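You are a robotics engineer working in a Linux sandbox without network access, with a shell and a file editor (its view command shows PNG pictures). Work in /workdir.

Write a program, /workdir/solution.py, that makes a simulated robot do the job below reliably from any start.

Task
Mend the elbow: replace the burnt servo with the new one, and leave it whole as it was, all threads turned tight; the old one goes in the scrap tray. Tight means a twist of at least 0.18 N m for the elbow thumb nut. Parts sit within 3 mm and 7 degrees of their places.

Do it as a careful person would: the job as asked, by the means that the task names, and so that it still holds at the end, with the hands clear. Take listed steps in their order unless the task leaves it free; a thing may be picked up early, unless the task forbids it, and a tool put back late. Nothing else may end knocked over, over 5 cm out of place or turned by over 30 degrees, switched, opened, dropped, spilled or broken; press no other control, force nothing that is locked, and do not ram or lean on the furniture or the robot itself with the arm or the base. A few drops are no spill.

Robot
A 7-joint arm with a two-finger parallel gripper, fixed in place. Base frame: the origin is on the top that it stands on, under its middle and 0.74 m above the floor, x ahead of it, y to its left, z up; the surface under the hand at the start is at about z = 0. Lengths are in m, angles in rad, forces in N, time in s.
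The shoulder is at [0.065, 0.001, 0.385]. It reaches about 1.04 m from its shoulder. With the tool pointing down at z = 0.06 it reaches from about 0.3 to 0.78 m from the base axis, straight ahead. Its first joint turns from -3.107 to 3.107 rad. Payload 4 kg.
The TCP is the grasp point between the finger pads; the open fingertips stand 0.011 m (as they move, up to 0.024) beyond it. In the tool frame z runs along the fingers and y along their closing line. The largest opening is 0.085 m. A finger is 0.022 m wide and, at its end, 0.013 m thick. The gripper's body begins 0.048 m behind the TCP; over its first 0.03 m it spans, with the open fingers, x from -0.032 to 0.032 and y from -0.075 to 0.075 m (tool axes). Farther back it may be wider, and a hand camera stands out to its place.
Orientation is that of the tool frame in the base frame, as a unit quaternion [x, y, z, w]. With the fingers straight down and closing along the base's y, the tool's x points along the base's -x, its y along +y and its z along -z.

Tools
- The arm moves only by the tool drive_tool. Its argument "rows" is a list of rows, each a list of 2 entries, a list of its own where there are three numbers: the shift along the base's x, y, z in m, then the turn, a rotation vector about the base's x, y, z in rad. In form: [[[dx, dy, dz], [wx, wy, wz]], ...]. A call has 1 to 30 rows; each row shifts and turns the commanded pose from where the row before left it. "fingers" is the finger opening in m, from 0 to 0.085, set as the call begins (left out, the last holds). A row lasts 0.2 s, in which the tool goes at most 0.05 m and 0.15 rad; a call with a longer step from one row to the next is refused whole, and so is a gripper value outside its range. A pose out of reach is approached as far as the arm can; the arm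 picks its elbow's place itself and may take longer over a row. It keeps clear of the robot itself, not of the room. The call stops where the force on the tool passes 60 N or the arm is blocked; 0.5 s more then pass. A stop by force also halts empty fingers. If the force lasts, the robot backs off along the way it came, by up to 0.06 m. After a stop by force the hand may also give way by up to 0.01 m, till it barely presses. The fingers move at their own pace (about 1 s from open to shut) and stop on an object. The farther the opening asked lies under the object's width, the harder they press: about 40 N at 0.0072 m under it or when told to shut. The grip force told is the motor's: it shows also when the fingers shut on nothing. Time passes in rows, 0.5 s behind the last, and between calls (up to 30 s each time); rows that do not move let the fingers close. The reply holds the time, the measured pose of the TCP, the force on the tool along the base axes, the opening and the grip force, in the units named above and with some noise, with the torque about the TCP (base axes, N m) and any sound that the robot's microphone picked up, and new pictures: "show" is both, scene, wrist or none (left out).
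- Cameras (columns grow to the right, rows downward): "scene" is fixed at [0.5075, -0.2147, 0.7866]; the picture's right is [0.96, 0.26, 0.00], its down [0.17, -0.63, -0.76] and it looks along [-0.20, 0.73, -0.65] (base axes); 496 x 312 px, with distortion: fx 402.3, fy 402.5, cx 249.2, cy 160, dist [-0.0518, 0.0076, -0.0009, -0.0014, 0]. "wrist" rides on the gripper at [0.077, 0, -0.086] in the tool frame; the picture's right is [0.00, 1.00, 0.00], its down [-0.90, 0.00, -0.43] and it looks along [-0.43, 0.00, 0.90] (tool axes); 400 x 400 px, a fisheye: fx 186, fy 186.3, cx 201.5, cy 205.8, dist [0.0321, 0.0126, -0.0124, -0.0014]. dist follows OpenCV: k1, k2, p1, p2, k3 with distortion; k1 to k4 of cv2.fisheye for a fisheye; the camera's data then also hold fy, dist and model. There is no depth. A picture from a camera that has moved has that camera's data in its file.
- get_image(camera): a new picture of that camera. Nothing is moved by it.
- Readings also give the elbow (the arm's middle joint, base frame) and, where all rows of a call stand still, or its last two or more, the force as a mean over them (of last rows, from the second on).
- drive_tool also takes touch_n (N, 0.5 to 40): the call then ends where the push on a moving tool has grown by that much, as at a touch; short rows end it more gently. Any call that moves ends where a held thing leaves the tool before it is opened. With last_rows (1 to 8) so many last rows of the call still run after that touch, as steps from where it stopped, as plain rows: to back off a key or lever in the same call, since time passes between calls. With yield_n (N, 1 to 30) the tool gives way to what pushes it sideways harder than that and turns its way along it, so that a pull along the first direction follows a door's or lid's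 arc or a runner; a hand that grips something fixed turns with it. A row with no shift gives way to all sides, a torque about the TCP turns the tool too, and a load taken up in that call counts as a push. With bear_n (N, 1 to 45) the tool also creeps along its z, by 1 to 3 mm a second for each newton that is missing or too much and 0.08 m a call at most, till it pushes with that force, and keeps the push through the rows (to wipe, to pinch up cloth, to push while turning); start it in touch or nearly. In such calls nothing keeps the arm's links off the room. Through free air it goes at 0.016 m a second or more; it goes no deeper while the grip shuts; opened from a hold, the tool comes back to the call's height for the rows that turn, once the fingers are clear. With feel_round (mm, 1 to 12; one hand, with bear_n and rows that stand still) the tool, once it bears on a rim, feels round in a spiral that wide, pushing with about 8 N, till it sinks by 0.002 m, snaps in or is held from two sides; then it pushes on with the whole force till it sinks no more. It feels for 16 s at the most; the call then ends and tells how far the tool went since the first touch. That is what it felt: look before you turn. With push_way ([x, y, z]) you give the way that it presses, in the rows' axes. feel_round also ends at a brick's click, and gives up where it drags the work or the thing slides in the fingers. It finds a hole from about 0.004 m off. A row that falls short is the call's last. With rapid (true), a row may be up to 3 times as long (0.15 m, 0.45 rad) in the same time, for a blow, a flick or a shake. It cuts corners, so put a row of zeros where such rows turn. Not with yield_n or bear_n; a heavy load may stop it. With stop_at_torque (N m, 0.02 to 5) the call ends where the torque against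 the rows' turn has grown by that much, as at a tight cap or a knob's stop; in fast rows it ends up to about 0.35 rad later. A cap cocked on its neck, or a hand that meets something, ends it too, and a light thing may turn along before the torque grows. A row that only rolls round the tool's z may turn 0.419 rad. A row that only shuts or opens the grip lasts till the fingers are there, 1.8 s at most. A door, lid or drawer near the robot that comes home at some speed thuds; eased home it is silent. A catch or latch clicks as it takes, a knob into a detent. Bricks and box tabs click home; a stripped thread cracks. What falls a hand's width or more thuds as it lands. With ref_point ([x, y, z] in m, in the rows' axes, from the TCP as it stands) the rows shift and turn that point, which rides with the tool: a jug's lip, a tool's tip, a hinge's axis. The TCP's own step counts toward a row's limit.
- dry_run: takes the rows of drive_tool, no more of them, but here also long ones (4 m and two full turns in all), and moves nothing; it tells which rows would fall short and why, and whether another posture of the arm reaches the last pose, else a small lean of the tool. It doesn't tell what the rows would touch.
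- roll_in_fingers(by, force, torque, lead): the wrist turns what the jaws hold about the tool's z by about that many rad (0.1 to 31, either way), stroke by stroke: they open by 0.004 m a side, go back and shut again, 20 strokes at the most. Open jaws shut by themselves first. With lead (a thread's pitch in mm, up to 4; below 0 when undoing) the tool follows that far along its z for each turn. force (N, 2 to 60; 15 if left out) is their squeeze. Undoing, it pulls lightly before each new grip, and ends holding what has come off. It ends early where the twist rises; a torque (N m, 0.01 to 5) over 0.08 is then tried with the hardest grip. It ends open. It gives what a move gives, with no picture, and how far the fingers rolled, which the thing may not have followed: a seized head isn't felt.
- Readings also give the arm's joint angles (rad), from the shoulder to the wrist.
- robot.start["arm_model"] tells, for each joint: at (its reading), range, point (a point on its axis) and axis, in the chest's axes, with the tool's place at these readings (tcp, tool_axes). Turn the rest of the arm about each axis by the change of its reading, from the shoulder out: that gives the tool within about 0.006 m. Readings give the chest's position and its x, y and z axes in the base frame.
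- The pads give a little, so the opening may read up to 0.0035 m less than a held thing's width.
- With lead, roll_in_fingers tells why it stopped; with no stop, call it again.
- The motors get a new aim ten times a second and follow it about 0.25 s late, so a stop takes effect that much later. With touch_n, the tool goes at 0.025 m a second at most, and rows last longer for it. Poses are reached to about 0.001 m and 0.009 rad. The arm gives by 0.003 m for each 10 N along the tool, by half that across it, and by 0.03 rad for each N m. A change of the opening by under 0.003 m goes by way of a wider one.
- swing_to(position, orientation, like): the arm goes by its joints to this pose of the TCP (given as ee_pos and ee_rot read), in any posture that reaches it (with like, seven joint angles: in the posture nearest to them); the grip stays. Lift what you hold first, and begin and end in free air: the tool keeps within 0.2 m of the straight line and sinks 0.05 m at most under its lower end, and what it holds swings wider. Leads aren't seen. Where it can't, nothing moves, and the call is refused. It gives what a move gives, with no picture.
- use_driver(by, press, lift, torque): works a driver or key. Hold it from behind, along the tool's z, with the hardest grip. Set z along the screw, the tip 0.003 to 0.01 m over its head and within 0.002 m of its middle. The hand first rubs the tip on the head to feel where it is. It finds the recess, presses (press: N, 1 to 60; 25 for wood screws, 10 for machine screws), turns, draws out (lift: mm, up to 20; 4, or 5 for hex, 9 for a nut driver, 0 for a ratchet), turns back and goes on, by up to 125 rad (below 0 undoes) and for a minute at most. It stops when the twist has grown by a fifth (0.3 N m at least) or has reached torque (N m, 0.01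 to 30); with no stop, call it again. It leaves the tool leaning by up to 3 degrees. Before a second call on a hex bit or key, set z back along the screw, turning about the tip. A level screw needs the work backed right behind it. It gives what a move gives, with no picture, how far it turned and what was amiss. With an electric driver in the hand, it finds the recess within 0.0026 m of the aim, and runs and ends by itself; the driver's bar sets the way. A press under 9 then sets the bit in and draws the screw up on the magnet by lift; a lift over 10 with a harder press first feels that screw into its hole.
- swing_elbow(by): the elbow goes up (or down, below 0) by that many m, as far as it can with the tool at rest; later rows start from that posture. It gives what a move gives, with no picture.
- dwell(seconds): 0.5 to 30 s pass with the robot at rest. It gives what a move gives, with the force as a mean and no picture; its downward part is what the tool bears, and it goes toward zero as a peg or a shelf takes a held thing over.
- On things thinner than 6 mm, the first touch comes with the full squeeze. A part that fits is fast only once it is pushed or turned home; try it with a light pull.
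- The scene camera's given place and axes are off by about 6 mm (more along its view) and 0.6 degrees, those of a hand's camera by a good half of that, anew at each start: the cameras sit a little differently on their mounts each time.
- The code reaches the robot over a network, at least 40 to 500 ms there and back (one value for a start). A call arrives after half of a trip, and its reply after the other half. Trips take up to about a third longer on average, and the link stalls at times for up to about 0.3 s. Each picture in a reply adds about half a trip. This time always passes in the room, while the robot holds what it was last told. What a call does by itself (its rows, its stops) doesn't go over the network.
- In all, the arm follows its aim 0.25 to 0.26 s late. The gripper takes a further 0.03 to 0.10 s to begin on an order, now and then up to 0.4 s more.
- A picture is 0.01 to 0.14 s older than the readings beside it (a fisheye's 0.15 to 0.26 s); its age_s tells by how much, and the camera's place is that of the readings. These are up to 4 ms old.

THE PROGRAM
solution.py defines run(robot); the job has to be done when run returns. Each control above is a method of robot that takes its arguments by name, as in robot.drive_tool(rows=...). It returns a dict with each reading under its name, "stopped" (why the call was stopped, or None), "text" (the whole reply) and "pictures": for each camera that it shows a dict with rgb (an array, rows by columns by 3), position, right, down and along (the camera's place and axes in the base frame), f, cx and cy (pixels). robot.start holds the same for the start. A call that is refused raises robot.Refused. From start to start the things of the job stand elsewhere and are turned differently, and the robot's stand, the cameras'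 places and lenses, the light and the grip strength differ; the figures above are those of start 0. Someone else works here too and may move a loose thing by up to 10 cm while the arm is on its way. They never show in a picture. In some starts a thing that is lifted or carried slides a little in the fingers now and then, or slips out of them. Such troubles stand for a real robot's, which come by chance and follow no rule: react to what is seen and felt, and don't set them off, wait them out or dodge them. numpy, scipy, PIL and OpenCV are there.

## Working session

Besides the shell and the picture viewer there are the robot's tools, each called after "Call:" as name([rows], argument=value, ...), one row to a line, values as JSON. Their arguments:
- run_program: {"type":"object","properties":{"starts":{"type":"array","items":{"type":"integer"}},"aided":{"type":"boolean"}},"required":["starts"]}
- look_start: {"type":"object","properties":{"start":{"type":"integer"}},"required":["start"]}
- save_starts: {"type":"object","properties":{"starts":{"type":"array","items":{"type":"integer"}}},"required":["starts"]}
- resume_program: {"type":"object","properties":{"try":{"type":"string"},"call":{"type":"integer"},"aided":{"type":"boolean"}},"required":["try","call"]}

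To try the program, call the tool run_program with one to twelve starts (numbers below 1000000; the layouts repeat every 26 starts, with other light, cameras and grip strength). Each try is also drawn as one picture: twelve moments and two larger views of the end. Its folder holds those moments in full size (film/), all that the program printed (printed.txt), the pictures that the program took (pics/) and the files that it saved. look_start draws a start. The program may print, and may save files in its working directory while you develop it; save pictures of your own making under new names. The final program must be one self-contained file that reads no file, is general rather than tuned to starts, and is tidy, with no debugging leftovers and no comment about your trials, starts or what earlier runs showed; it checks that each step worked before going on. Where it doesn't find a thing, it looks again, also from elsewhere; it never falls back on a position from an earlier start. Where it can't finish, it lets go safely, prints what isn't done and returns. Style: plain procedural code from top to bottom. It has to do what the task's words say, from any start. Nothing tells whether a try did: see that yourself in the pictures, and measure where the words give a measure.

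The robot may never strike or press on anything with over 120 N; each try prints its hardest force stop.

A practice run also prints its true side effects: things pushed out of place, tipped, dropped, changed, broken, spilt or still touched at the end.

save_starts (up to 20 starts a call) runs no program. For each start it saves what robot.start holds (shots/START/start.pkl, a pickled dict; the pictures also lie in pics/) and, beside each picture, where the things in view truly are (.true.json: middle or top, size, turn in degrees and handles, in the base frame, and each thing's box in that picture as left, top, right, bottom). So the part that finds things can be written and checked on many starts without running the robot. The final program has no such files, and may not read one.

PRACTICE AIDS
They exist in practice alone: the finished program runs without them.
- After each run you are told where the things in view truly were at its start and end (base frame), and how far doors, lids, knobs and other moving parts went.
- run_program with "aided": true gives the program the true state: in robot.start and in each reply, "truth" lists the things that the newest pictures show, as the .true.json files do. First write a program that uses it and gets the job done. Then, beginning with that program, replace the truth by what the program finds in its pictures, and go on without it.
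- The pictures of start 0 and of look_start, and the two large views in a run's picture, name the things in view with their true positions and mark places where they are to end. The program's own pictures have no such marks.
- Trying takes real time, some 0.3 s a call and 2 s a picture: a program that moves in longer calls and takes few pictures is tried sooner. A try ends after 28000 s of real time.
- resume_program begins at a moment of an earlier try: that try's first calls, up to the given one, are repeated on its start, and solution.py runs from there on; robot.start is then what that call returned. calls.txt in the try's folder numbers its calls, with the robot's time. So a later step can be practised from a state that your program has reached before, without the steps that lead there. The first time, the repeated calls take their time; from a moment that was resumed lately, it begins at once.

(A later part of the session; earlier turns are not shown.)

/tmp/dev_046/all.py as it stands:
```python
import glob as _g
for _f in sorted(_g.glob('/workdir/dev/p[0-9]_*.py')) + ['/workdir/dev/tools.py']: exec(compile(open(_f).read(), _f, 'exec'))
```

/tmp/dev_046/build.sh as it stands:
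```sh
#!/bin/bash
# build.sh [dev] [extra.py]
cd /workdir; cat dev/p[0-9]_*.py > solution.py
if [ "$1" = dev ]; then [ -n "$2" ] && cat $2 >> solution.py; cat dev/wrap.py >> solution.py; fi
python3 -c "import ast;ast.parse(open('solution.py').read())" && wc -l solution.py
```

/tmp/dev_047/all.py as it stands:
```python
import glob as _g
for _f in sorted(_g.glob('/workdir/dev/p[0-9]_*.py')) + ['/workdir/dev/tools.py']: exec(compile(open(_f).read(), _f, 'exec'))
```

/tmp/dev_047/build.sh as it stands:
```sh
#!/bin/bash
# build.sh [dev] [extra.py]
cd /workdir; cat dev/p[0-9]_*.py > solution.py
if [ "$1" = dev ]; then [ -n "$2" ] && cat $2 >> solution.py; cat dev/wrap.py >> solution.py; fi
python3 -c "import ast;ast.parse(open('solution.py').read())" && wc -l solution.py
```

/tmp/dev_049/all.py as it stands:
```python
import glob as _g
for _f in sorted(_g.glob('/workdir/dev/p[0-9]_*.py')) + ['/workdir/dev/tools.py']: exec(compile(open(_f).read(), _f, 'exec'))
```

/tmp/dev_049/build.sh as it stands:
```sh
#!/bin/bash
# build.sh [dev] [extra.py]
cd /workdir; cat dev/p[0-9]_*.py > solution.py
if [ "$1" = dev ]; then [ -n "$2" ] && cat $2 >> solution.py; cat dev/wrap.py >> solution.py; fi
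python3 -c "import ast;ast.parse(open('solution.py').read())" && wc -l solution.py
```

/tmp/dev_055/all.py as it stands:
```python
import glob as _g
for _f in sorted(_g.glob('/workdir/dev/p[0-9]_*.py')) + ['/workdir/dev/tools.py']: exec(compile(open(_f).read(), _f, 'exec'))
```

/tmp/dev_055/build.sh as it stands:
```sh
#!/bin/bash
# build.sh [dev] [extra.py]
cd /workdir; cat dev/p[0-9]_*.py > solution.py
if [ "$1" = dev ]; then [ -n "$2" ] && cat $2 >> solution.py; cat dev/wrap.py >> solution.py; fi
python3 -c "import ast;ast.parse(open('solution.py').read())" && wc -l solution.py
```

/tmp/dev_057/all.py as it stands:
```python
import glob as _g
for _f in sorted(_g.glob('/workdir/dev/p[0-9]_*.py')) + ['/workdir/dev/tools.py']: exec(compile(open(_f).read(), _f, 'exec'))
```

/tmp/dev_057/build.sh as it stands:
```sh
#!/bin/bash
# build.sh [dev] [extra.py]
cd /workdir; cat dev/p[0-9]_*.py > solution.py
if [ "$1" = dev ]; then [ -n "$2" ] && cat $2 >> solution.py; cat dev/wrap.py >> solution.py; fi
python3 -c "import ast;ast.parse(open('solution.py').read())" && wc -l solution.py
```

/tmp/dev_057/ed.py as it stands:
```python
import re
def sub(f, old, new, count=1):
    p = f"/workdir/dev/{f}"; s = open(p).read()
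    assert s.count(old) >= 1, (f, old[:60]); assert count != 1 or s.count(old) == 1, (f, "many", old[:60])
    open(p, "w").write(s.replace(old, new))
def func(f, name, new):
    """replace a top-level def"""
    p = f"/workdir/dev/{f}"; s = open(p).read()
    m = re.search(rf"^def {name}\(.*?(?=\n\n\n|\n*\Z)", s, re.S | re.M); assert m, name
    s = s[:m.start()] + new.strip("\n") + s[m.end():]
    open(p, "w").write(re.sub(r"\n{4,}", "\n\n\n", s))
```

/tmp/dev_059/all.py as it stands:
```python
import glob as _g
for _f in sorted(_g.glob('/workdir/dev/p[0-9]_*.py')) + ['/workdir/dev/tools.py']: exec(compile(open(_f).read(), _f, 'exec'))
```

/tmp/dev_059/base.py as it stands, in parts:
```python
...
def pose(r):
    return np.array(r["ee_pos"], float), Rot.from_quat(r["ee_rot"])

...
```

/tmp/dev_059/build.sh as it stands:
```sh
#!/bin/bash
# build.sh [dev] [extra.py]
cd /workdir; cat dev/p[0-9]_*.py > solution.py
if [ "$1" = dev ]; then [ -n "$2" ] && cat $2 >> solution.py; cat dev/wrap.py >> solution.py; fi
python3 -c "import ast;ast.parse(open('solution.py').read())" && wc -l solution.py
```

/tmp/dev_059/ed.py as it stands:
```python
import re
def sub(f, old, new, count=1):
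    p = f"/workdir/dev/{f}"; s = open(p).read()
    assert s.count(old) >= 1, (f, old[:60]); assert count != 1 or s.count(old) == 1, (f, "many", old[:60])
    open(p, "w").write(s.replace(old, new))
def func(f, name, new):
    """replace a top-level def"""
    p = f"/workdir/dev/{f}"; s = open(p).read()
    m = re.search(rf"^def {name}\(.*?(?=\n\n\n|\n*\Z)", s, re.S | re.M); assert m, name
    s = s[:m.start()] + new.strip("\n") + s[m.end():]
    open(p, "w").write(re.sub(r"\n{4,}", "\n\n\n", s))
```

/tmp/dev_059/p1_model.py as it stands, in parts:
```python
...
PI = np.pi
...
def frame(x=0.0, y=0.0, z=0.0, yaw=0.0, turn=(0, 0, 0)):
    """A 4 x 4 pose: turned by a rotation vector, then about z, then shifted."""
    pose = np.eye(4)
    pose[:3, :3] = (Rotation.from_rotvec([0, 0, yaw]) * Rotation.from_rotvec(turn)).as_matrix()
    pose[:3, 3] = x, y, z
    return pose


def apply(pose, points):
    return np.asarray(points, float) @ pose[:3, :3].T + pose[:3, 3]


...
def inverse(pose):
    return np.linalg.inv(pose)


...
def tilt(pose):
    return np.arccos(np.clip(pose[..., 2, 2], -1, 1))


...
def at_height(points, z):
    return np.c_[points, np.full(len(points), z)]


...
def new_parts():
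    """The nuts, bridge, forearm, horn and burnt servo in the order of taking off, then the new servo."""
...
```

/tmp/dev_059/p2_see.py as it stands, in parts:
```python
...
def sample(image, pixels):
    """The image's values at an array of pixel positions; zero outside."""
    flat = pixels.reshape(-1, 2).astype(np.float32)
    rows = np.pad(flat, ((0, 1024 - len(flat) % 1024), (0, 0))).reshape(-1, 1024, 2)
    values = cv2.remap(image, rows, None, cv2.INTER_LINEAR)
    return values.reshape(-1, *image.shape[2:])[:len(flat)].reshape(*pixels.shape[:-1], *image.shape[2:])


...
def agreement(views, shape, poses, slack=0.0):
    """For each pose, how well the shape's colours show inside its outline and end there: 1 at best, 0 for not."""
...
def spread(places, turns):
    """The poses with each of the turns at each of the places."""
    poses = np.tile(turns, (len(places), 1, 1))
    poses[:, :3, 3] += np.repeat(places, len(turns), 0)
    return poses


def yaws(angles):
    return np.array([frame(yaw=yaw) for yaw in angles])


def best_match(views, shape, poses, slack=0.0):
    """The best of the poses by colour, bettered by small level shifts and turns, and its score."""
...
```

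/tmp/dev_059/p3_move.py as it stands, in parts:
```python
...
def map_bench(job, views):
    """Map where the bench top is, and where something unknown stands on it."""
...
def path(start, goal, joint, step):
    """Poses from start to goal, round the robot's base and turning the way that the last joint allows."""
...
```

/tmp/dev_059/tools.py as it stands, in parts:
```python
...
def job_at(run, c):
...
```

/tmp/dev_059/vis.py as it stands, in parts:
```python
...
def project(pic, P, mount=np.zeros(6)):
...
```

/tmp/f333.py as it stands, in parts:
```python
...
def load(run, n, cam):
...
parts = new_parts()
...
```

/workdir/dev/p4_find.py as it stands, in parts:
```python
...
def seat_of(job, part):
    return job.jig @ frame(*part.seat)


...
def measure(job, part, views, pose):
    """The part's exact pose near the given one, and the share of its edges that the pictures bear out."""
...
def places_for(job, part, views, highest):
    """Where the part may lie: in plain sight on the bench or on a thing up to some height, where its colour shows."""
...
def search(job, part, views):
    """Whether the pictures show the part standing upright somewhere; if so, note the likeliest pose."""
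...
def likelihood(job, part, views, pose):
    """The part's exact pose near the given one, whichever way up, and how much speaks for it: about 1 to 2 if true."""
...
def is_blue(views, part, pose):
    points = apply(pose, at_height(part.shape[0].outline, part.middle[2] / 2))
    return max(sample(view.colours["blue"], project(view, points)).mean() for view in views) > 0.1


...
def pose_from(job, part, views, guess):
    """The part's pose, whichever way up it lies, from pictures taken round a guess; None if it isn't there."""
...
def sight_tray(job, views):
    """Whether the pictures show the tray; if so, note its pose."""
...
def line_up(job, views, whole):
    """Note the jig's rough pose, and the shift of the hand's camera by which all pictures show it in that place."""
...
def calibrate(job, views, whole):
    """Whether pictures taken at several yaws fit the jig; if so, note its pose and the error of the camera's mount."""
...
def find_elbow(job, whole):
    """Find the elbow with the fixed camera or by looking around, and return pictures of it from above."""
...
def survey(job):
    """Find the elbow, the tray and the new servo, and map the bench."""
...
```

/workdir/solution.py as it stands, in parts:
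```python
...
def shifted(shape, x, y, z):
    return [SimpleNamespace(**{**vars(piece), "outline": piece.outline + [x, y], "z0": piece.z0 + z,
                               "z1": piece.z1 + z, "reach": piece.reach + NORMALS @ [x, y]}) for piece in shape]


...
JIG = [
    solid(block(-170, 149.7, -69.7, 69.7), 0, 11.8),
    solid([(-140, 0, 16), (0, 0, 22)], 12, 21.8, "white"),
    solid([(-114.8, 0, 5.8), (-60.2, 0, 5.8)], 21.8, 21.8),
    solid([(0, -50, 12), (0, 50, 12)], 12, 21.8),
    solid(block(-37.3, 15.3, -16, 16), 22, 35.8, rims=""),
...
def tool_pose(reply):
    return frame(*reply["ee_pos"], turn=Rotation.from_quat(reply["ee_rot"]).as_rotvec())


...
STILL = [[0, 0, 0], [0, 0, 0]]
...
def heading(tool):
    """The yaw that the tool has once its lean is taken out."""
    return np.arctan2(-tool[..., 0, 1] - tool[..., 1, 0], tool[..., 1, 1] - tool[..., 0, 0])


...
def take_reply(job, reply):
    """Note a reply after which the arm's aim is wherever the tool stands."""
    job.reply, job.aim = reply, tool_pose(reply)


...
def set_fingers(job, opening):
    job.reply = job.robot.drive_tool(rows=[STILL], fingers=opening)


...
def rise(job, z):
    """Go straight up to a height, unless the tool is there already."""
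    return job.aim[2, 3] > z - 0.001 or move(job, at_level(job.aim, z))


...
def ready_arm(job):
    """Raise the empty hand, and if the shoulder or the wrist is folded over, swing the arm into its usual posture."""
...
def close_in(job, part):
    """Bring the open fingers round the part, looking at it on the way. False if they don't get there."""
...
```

View /workdir/pics/s_344.png

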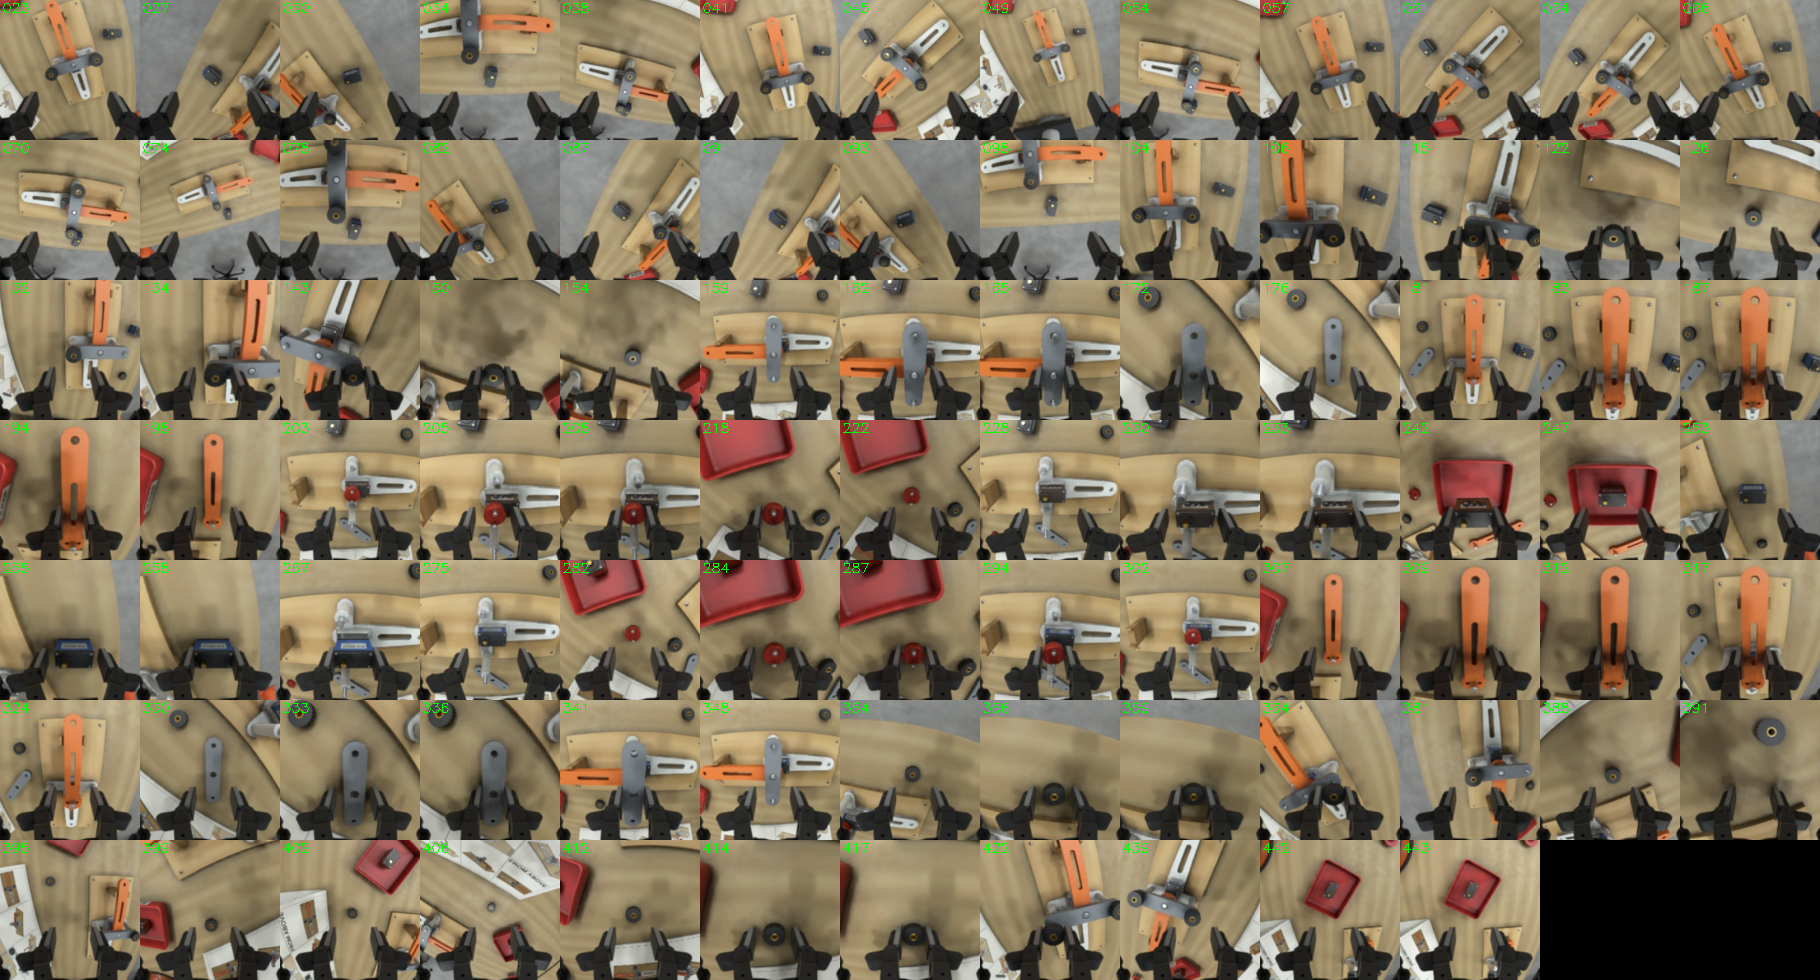

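View /workdir/pics/s_342.png

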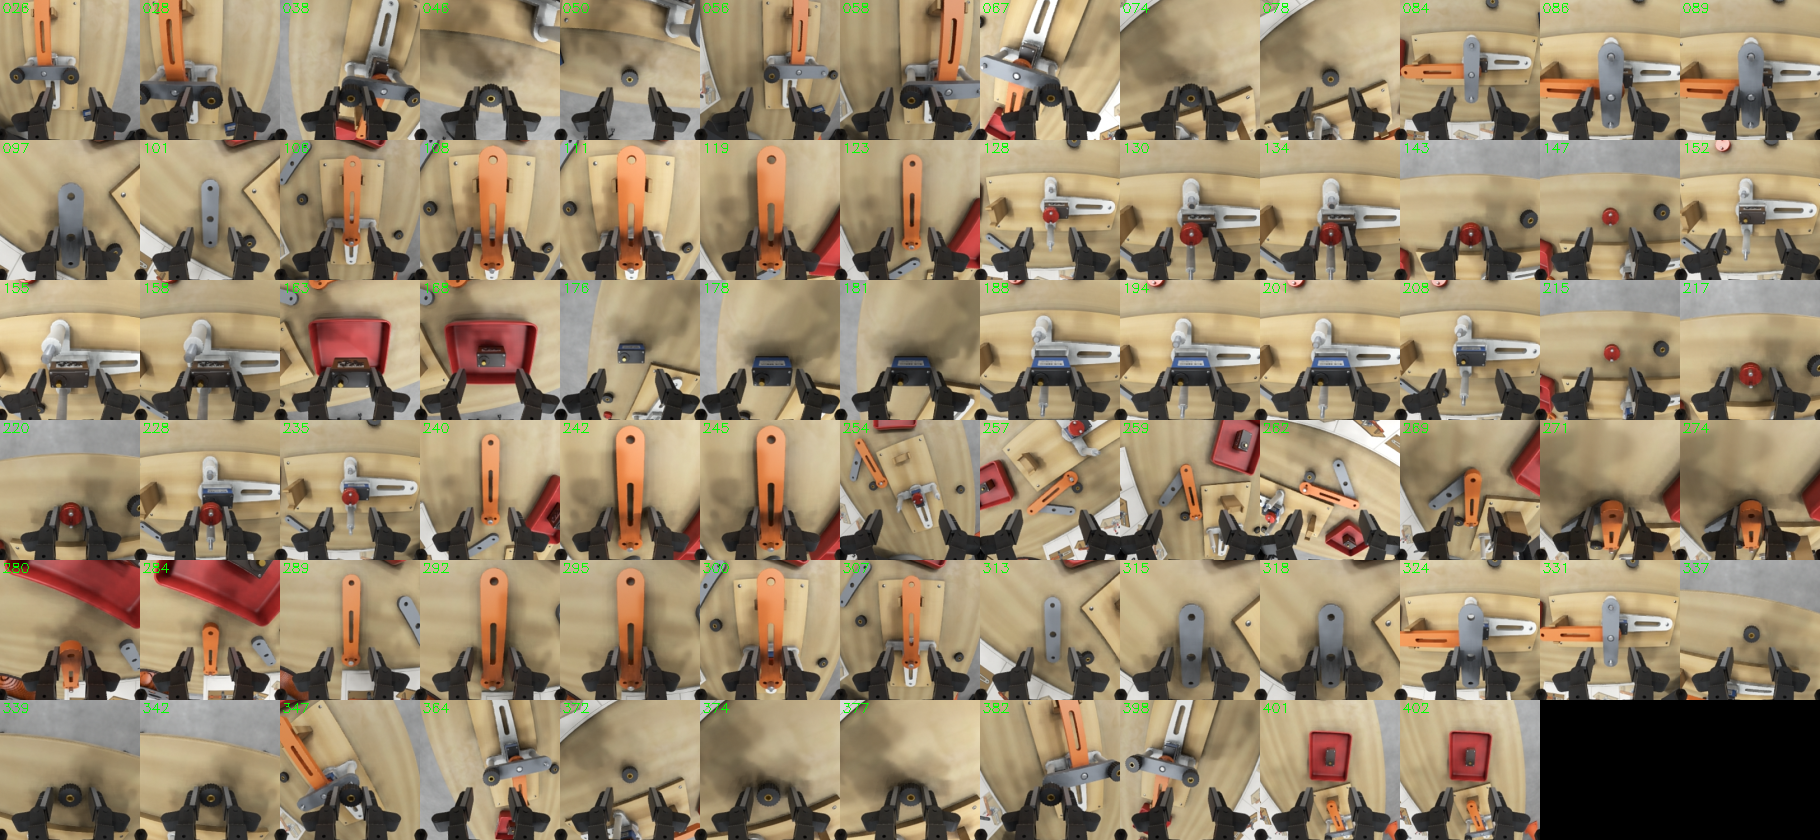

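View /workdir/pics/s_350.png

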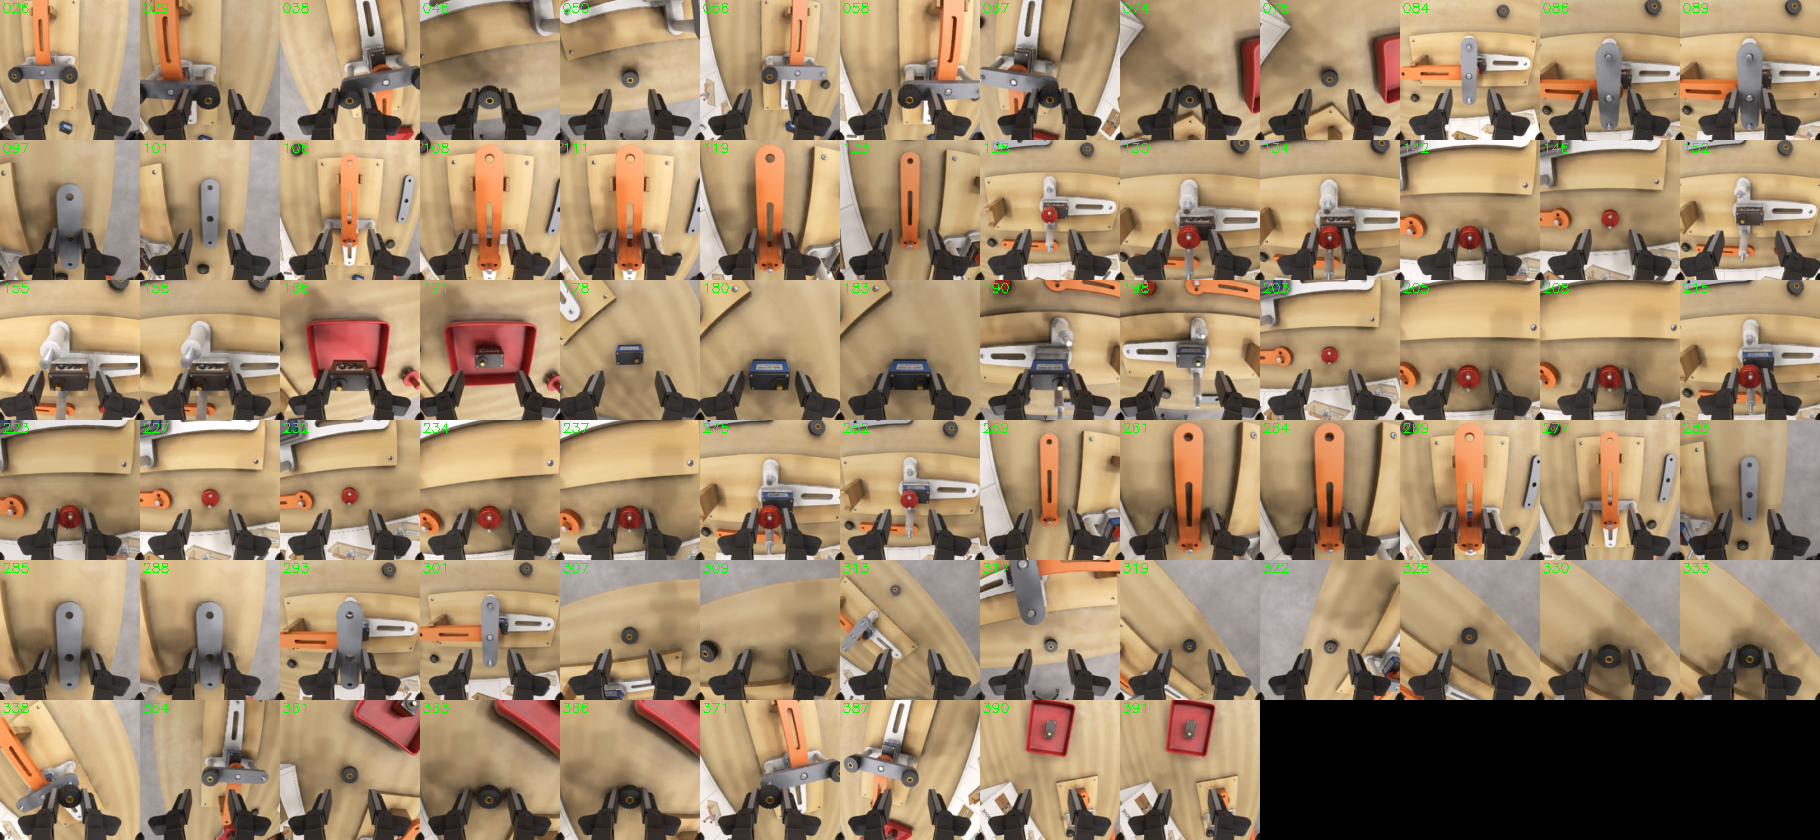

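View /workdir/pics/s_348.png

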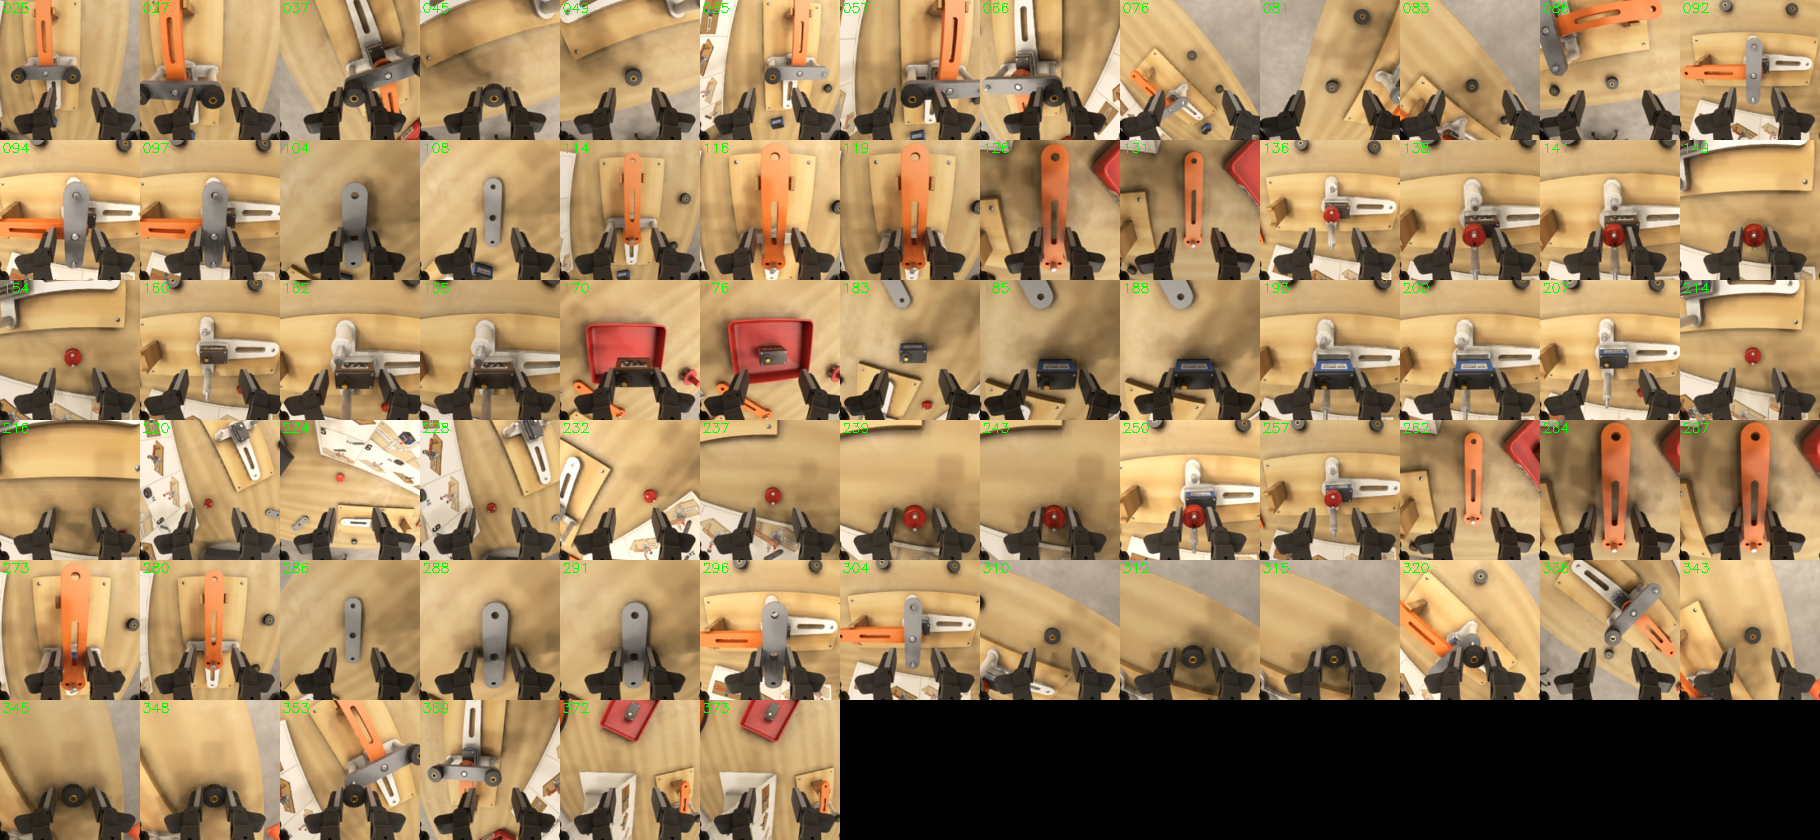

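View /workdir/pics/s_346.png

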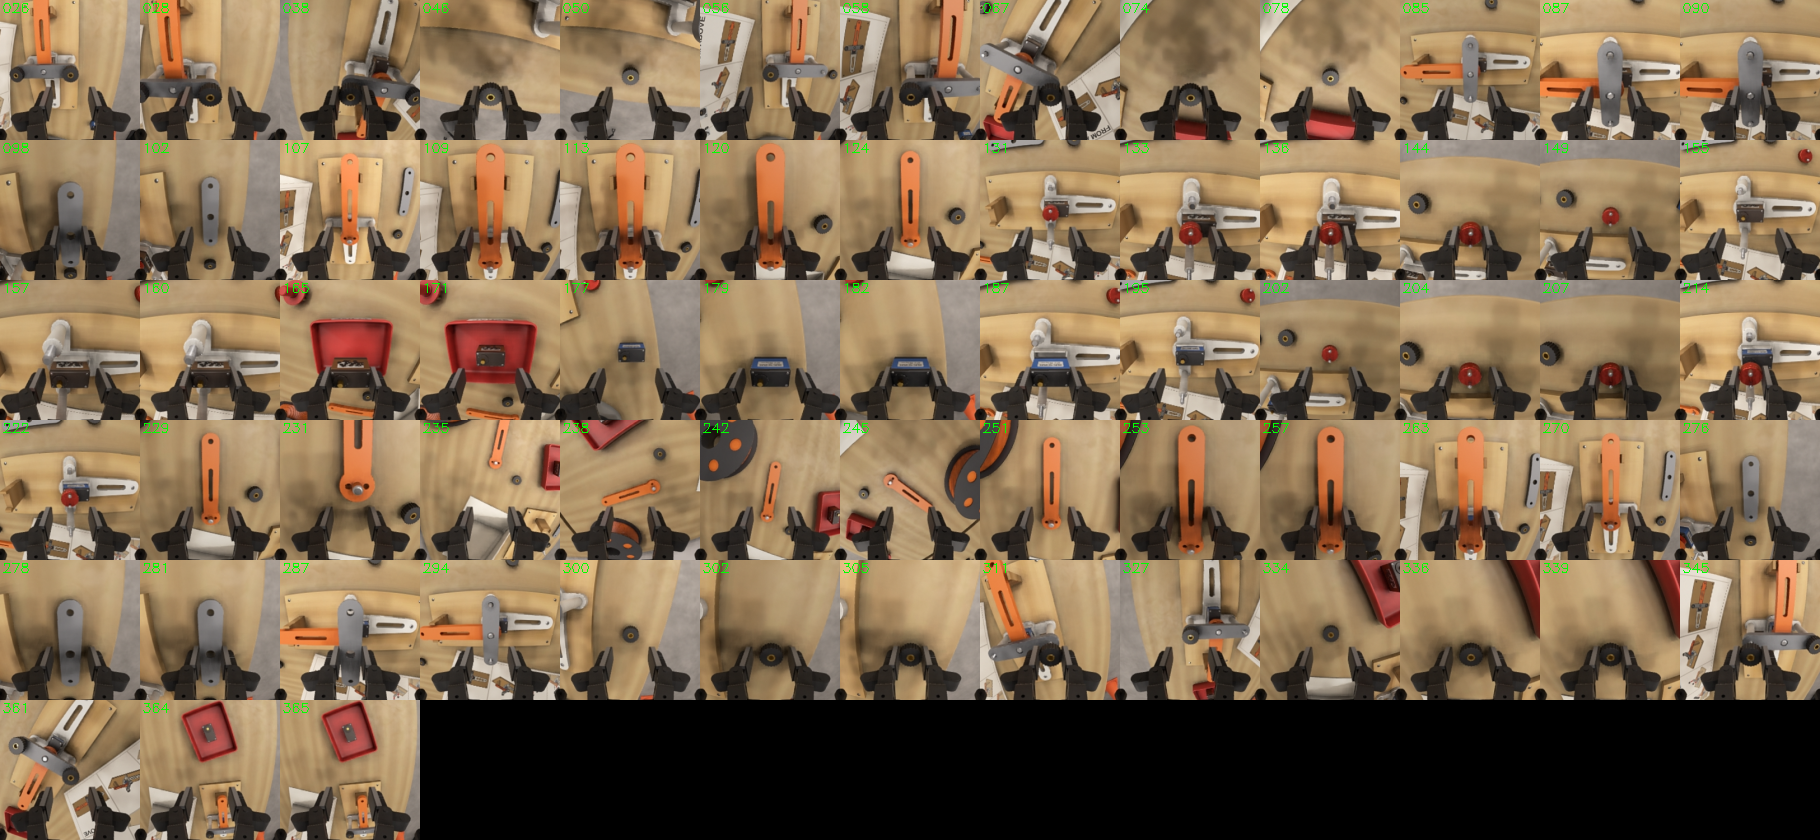

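View /workdir/pics/s_349.png

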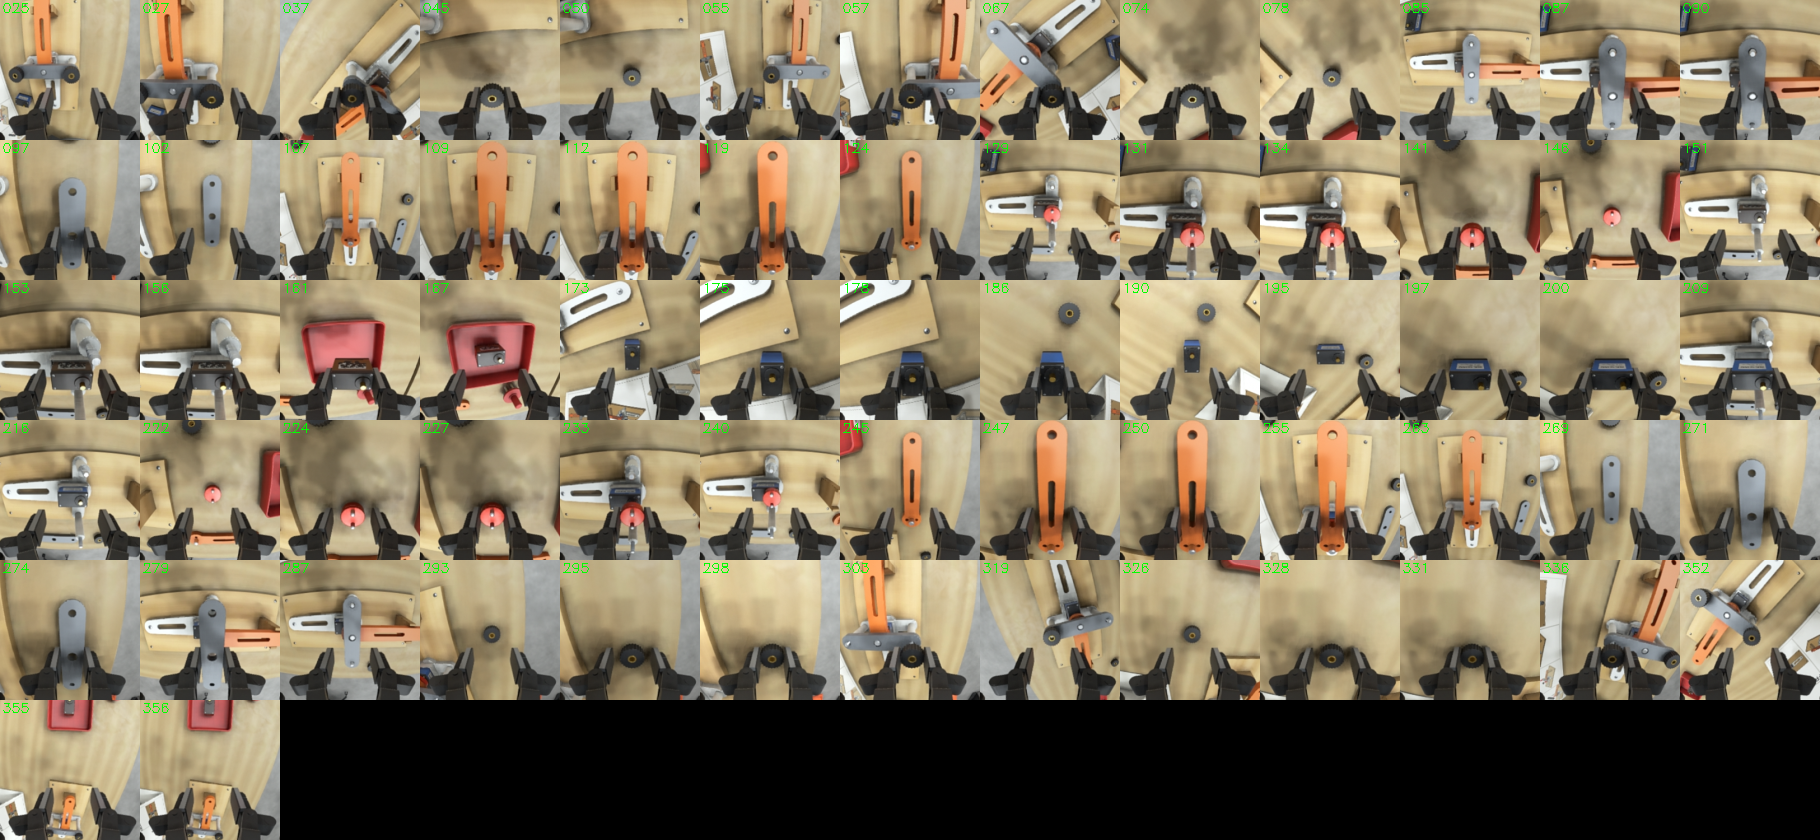

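```bash
cd /workdir; ls runs/059_start344/pics/*wrist.png | head -14 | xargs -n1 basename | tr '\n' ' '; cp -r runs/059_start344 /tmp/keep_344; cat > /tmp/f344.py <<'E'
__name__ = 'x'
exec(open('/tmp/f333.py').read())
def surveyed(run):
    ns = [int(f.split('/')[-1][:3]) for f in sorted(glob.glob(f'/workdir/runs/{run}/pics/*_wrist.png'))]
    vs = [load(run, n, 'wrist') for n in ns[2:8]]
    job = SimpleNamespace(parts=new_parts(), mount=np.zeros(6), jig=None, tray=None, held=None, tried=[], blocked=[])
    assert line_up(job, vs[:3], whole) and calibrate(job, vs[:3], whole) and calibrate(job, vs, whole)
    for part in job.parts[:-1]: part.pose = seat_of(job, part)
    map_bench(job, vs); sight_tray(job, vs[:3])
    return job, vs
if len(sys.argv) > 1:
    run = sys.argv[1]; job, vs = surveyed(run); part = job.parts[-1]; high = vs[:3]
    true = frame(0.501, -0.275, 0, np.radians(76)); print('mount', job.mount.round(4), 'true in jig', (inverse(job.jig) @ true)[:3, 3])
    places = places_for(job, part, high, 0.03); print(len(places), np.linalg.norm(places - true[:3, 3], axis=1).min() if len(places) else None)
    print('agree', [agreement([v], part.shape, true[None]) for v in high], measure(job, part, high, true)[1])
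    print('search', search(job, part, high), part.pose is not None and part.pose[:3, 3])
    for ns in ((27, 30, 34), (91, 95, 98)):
        try: views = [load(run, n, 'wrist') for n in ns]
        except Exception as e: print(e); continue
        for v in views: v.mount = job.mount
        p, sc = likelihood(job, part, views, true); print(ns, err(p, true), sc, [agreement([v], part.shape, p[None], -0.001) for v in views], 'blue', is_blue(views, part, p), [sample(v.colours["blue"], project(v, apply(p, at_height(part.shape[0].outline, part.middle[2] / 2)))).mean() for v in views])
        q = pose_from(job, part, views, true @ frame(*part.middle)); print('   pose_from', None if q is None else err(q, true))
E
python3 /tmp/f344.py 059_start344
```

```text
000_wrist.png 003_wrist.png 006_wrist.png 008_wrist.png 011_wrist.png 013_wrist.png 016_wrist.png 019_wrist.png 023_wrist.png 027_wrist.png 030_wrist.png 034_wrist.png 038_wrist.png 041_wrist.png mount [-0.0034  0.0014 -0.0016 -0.003   0.0054 -0.0033] true in jig [ 0.0304874  -0.13008175  0.00013466]
1082 0.0005122256252237021
agree [array([0.79196823]), array([0.85907123]), array([0.81372014])] 0.5495798319327732
search False False
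(27, 30, 34) [ 1.2 -0.8 -0.7 -0.4] 2.0028312928665715 [array([0.83636744]), array([0.9070972]), array([0.81682079])] blue False [np.float32(0.076952636), np.float32(0.08498912), np.float32(0.0022891636)]
   pose_from None
[Errno 2] No such file or directory: '/workdir/runs/059_start344/pics/095_wrist.json'
```

```bash
cd /workdir; cat > /tmp/blue.py <<'E'
exec(open('/workdir/dev/all.py').read())
import re
def blue(views, part, pose):
    points = apply(pose, at_height(part.shape[0].outline, part.middle[2] / 2))
    return [sample(view.colours["blue"], project(view, points)).mean() for view in views]
out = {'new servo': [], 'burnt servo': []}
for run in sorted(glob.glob('runs/0[345]*')):
    if not os.path.exists(run + '/log.txt') or not os.path.exists(run + '/survey.pkl'): continue
    L = open(run + '/log.txt').read().split('\n')
    for i, l in enumerate(L):
        m = re.search(r'< pose_from (new servo|burnt servo) (\(|None)', l)
        if not m or m.group(2) == 'None': continue
        j = max(k for k in range(i) if '> look_round' in L[k])
        cs = [int(re.search(r'#(\d+)', x).group(1)) for x in L[j:i] if "'show'" in x]
        nxt = next((int(re.search(r'#(\d+)', x).group(1)) for x in L[i:] if "'show'" in x), None)
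        try:
            job = job_at(run[5:], nxt)[0]; views = [job_at(run[5:], c)[2] for c in cs]
        except Exception as e: continue
        part = next(p for p in job.parts if p.name == m.group(1))
        if part.pose is None or not views: continue
        out[part.name].append((round(float(max(blue(views, part, part.pose))), 3), run[5:], int(np.degrees(tilt(part.pose)))))
for k, v in out.items(): print(k, len(v), sorted(v)[:8] if k[0] == 'n' else sorted(v)[-8:])
E
timeout 500 python3 /tmp/blue.py
cat > /tmp/share.py <<'E'
__name__ = 'x'
import sys; args = sys.argv[1:]; sys.argv = sys.argv[:1]
exec(open('/tmp/f344.py').read())
for run in sorted(glob.glob('/workdir/runs/059_*')):
    run = run.split('/')[-1]; job, vs = surveyed(run); part = job.parts[-1]; high = vs[:3]
    places = places_for(job, part, high, 0.03); res = []
    for _ in range(4):
        pose, score = best_match(high, part.shape, spread(places, yaws(np.arange(0, 2 * PI, PI / 15))))
        if score < 0.5: break
        places = places[np.linalg.norm(places - pose[:3, 3], axis=1) > 0.015]
        pose, share = measure(job, part, high, pose); res.append((round(float(score), 2), round(float(share), 2), pose[:2, 3].round(3).tolist()))
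    print(run, res)
E
timeout 500 python3 /tmp/share.py
```

```text
new servo 41 [(0.138, '048_start227', 0), (0.184, '048_start229', 0), (0.211, '033_start202', 0), (0.281, '053_start318', 0), (0.287, '048_start227', 0), (0.308, '048_start207', 0), (0.322, '048_start232', 91), (0.323, '048_start236', 0)]
burnt servo 28 [(0.0, '053_start318', 92), (0.0, '053_start319', 0), (0.0, '056_start320', 89), (0.0, '056_start322', 90), (0.0, '056_start322', 104), (0.0, '056_start323', 90), (0.0, '056_start325', 88), (0.0, '056_start327', 90)]
059_start340 [(0.79, 0.7, [0.14, -0.249]), (0.66, 0.43, [0.15, -0.244]), (0.56, 0.7, [0.139, -0.25])]
059_start341 [(0.8, 0.57, [0.52, 0.076]), (0.58, 0.4, [0.521, 0.086])]
059_start342 [(0.82, 0.71, [0.386, -0.055]), (0.55, 0.35, [0.269, -0.274])]
059_start343 [(0.8, 0.71, [0.035, -0.315]), (0.51, 0.2, [-0.276, -0.105]), (0.5, 0.16, [-0.266, -0.096]), (0.51, 0.23, [-0.281, -0.113])]
059_start344 [(0.84, 0.55, [0.502, -0.274])]
059_start345 [(0.8, 0.72, [0.358, -0.053]), (0.6, 0.47, [0.315, -0.323])]
059_start346 [(0.87, 0.8, [0.014, -0.287])]
059_start347 [(0.81, 0.75, [0.327, 0.038]), (0.57, 0.45, [0.323, -0.314]), (0.51, 0.74, [0.327, 0.038]), (0.6, 0.47, [0.329, 0.05])]
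059_start348 [(0.8, 0.75, [0.017, -0.325]), (0.53, 0.19, [-0.271, -0.101]), (0.54, 0.15, [-0.26, -0.09])]
059_start349 [(0.92, 0.75, [0.131, 0.351])]
059_start350 [(0.82, 0.72, [0.347, -0.051]), (0.6, 0.43, [0.316, -0.323]), (0.59, 0.46, [0.32, -0.317])]
059_start351 [(0.89, 0.8, [0.028, 0.321]), (0.65, 0.51, [0.028, 0.307])]
```

```bash
cd /workdir; python3 - <<'E'
exec(open('/workdir/dev/ed.py').read())
sub('p4_find.py', '.mean() for view in views) > 0.1\n', '.mean() for view in views) > 0.03\n')
E
dev/build.sh; diff /tmp/final_059.py solution.py; cp solution.py /tmp/final_060.py; tail -2 runs/059_start342/calls.txt
cat >> solution.py <<'E'


def run(robot):
    job = SimpleNamespace(robot=robot, parts=new_parts(), mount=np.zeros(6), jig=None, tray=None, held=None, tried=[], blocked=[])
    take_reply(job, robot.drive_tool(rows=[STILL]))
    *fitted, new_servo = job.parts
    whole = JIG + [piece for part in fitted for piece in shifted(part.shape, *part.seat)]
    set_fingers(job, 0.085); ready_arm(job)
    high, close = find_elbow(job, whole)
    for part in fitted: part.pose = seat_of(job, part)
    map_bench(job, high + close); sight_tray(job, high); map_bench(job, high + close)
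    for nut in job.parts[:2]:
        assert close_in(job, nut)
        set_fingers(job, 0)
        def read():
            r = robot.drive_tool(rows=[STILL] * 3, show="wrist"); take_reply(job, r)
            t = min((t for t in r["truth"] if "nut" in t["name"]), key=lambda t: np.linalg.norm(np.array(t["centre"][:2]) - nut.pose[:2, 3]))
            return r["wrist_torque"][2], t["yaw"], round(float(np.degrees(heading(tool_pose(r)))), 1)
        out = [read()]
        for _ in range(14):
            robot.drive_tool(rows=[[[0, 0, 0], [0, 0, -0.008]]])
            out.append(read())
            if abs(out[-1][0] - out[0][0]) > 0.3: break
        print(nut.name, "(torque, nut yaw, hand yaw)", out)
        set_fingers(job, 0.045); rise(job, 0.2)
E
```

```text
1804 solution.py
1070c1070
<     return max(sample(view.colours["blue"], project(view, points)).mean() for view in views) > 0.1
---
>     return max(sample(view.colours["blue"], project(view, points)).mean() for view in views) > 0.03
369 1421.7 s drive_tool
370 1422.8 s drive_tool
```

Call:
resume_program(try="059_start342", call=370, aided=true)

```text
start 342: the program crashed; ended at 1557 s after 114 calls; force stops 2, the hardest at 79 N; side effects: none; picture: runs/060_start342/film.png
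truly, at the start (base frame, m): new servo middle [0.386, -0.056, 0.022], turned -30.0 degrees; forearm link middle [0.482, 0.204, 0.083], turned 45.0 degrees; bearing bridge middle [0.436, 0.158, 0.089], turned 45.0 degrees; elbow thumb nut middle [0.471, 0.123, 0.102], turned 45.0 degrees; elbow thumb nut middle [0.4, 0.194, 0.102], turned 45.0 degrees; burnt servo middle [0.428, 0.151, 0.044], turned 45.0 degrees; scrap top [0.639, 0.318, 0.004], turned 25.0 degrees; elbow leaflet middle [0.245, 0.441, 0.133], turned 49.0 degrees; scrap tray middle [0.639, 0.318, 0.018], turned 25.0 degrees
truly, at the end (base frame, m): new servo middle [0.425, 0.148, 0.05], turned 45.0 degrees; servo horn middle [0.534, 0.201, 0.026], turned 57.0 degrees; forearm link middle [0.495, 0.197, 0.088], turned 54.0 degrees; bearing bridge middle [0.448, 0.358, 0.005], turned 100.0 degrees; elbow thumb nut middle [0.471, 0.123, 0.102], turned 4.0 degrees; elbow thumb nut middle [0.193, 0.151, 0.014], turned -100.0 degrees; burnt servo middle [0.64, 0.317, 0.026], turned -154.0 degrees; scrap top [0.639, 0.318, 0.004], turned 25.0 degrees
Traceback (most recent call last):
  File "solution.py", line 1813, in run
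    high, close = find_elbow(job, whole)
                  ~~~~~~~~~~^^^^^^^^^^^^
  File "solution.py", line 1217, in find_elbow
    raise RuntimeError("the elbow is nowhere to be seen")
RuntimeError: the elbow is nowhere to be seen
```

```bash
cd /workdir; cp solution.py /tmp/measure_tight.py; dev/build.sh; cmp solution.py /tmp/final_060.py && echo restored; ls runs/060_start342 runs/060_start342/film; wc -l runs/060_start342/calls.txt; head -3 runs/060_start342/calls.txt; for n in 20 100 200 230 260 300 340 370; do echo "$(sed -n ${n}p runs/059_start342/calls.txt) | $(grep "^$n " runs/060_start342/calls.txt)"; done
```

```text
1804 solution.py
restored
runs/060_start342:
calls.txt
film
film.png
pics
printed.txt
solution.py

runs/060_start342/film:
00_0s.png
01_29s.png
02_46s.png
03_260s.png
04_483s.png
05_596s.png
06_702s.png
07_871s.png
08_1100s.png
09_1305s.png
10_1411s.png
11_1557s.png
484 runs/060_start342/calls.txt
1 0.8 s drive_tool
2 1.9 s drive_tool
3 2.8 s drive_tool
20 41.6 s drive_tool | 20 41.0 s drive_tool
100 577.9 s drive_tool | 100 573.3 s drive_tool
200 747.4 s drive_tool | 200 738.9 s drive_tool
230 795.7 s drive_tool | 230 788.9 s drive_tool
260 872.9 s dry_run | 260 866.9 s dry_run
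300 941.0 s drive_tool | 300 935.0 s drive_tool
340 1190.0 s drive_tool | 340 1182.4 s drive_tool
370 1422.8 s drive_tool | 370 1256.2 s drive_tool
```

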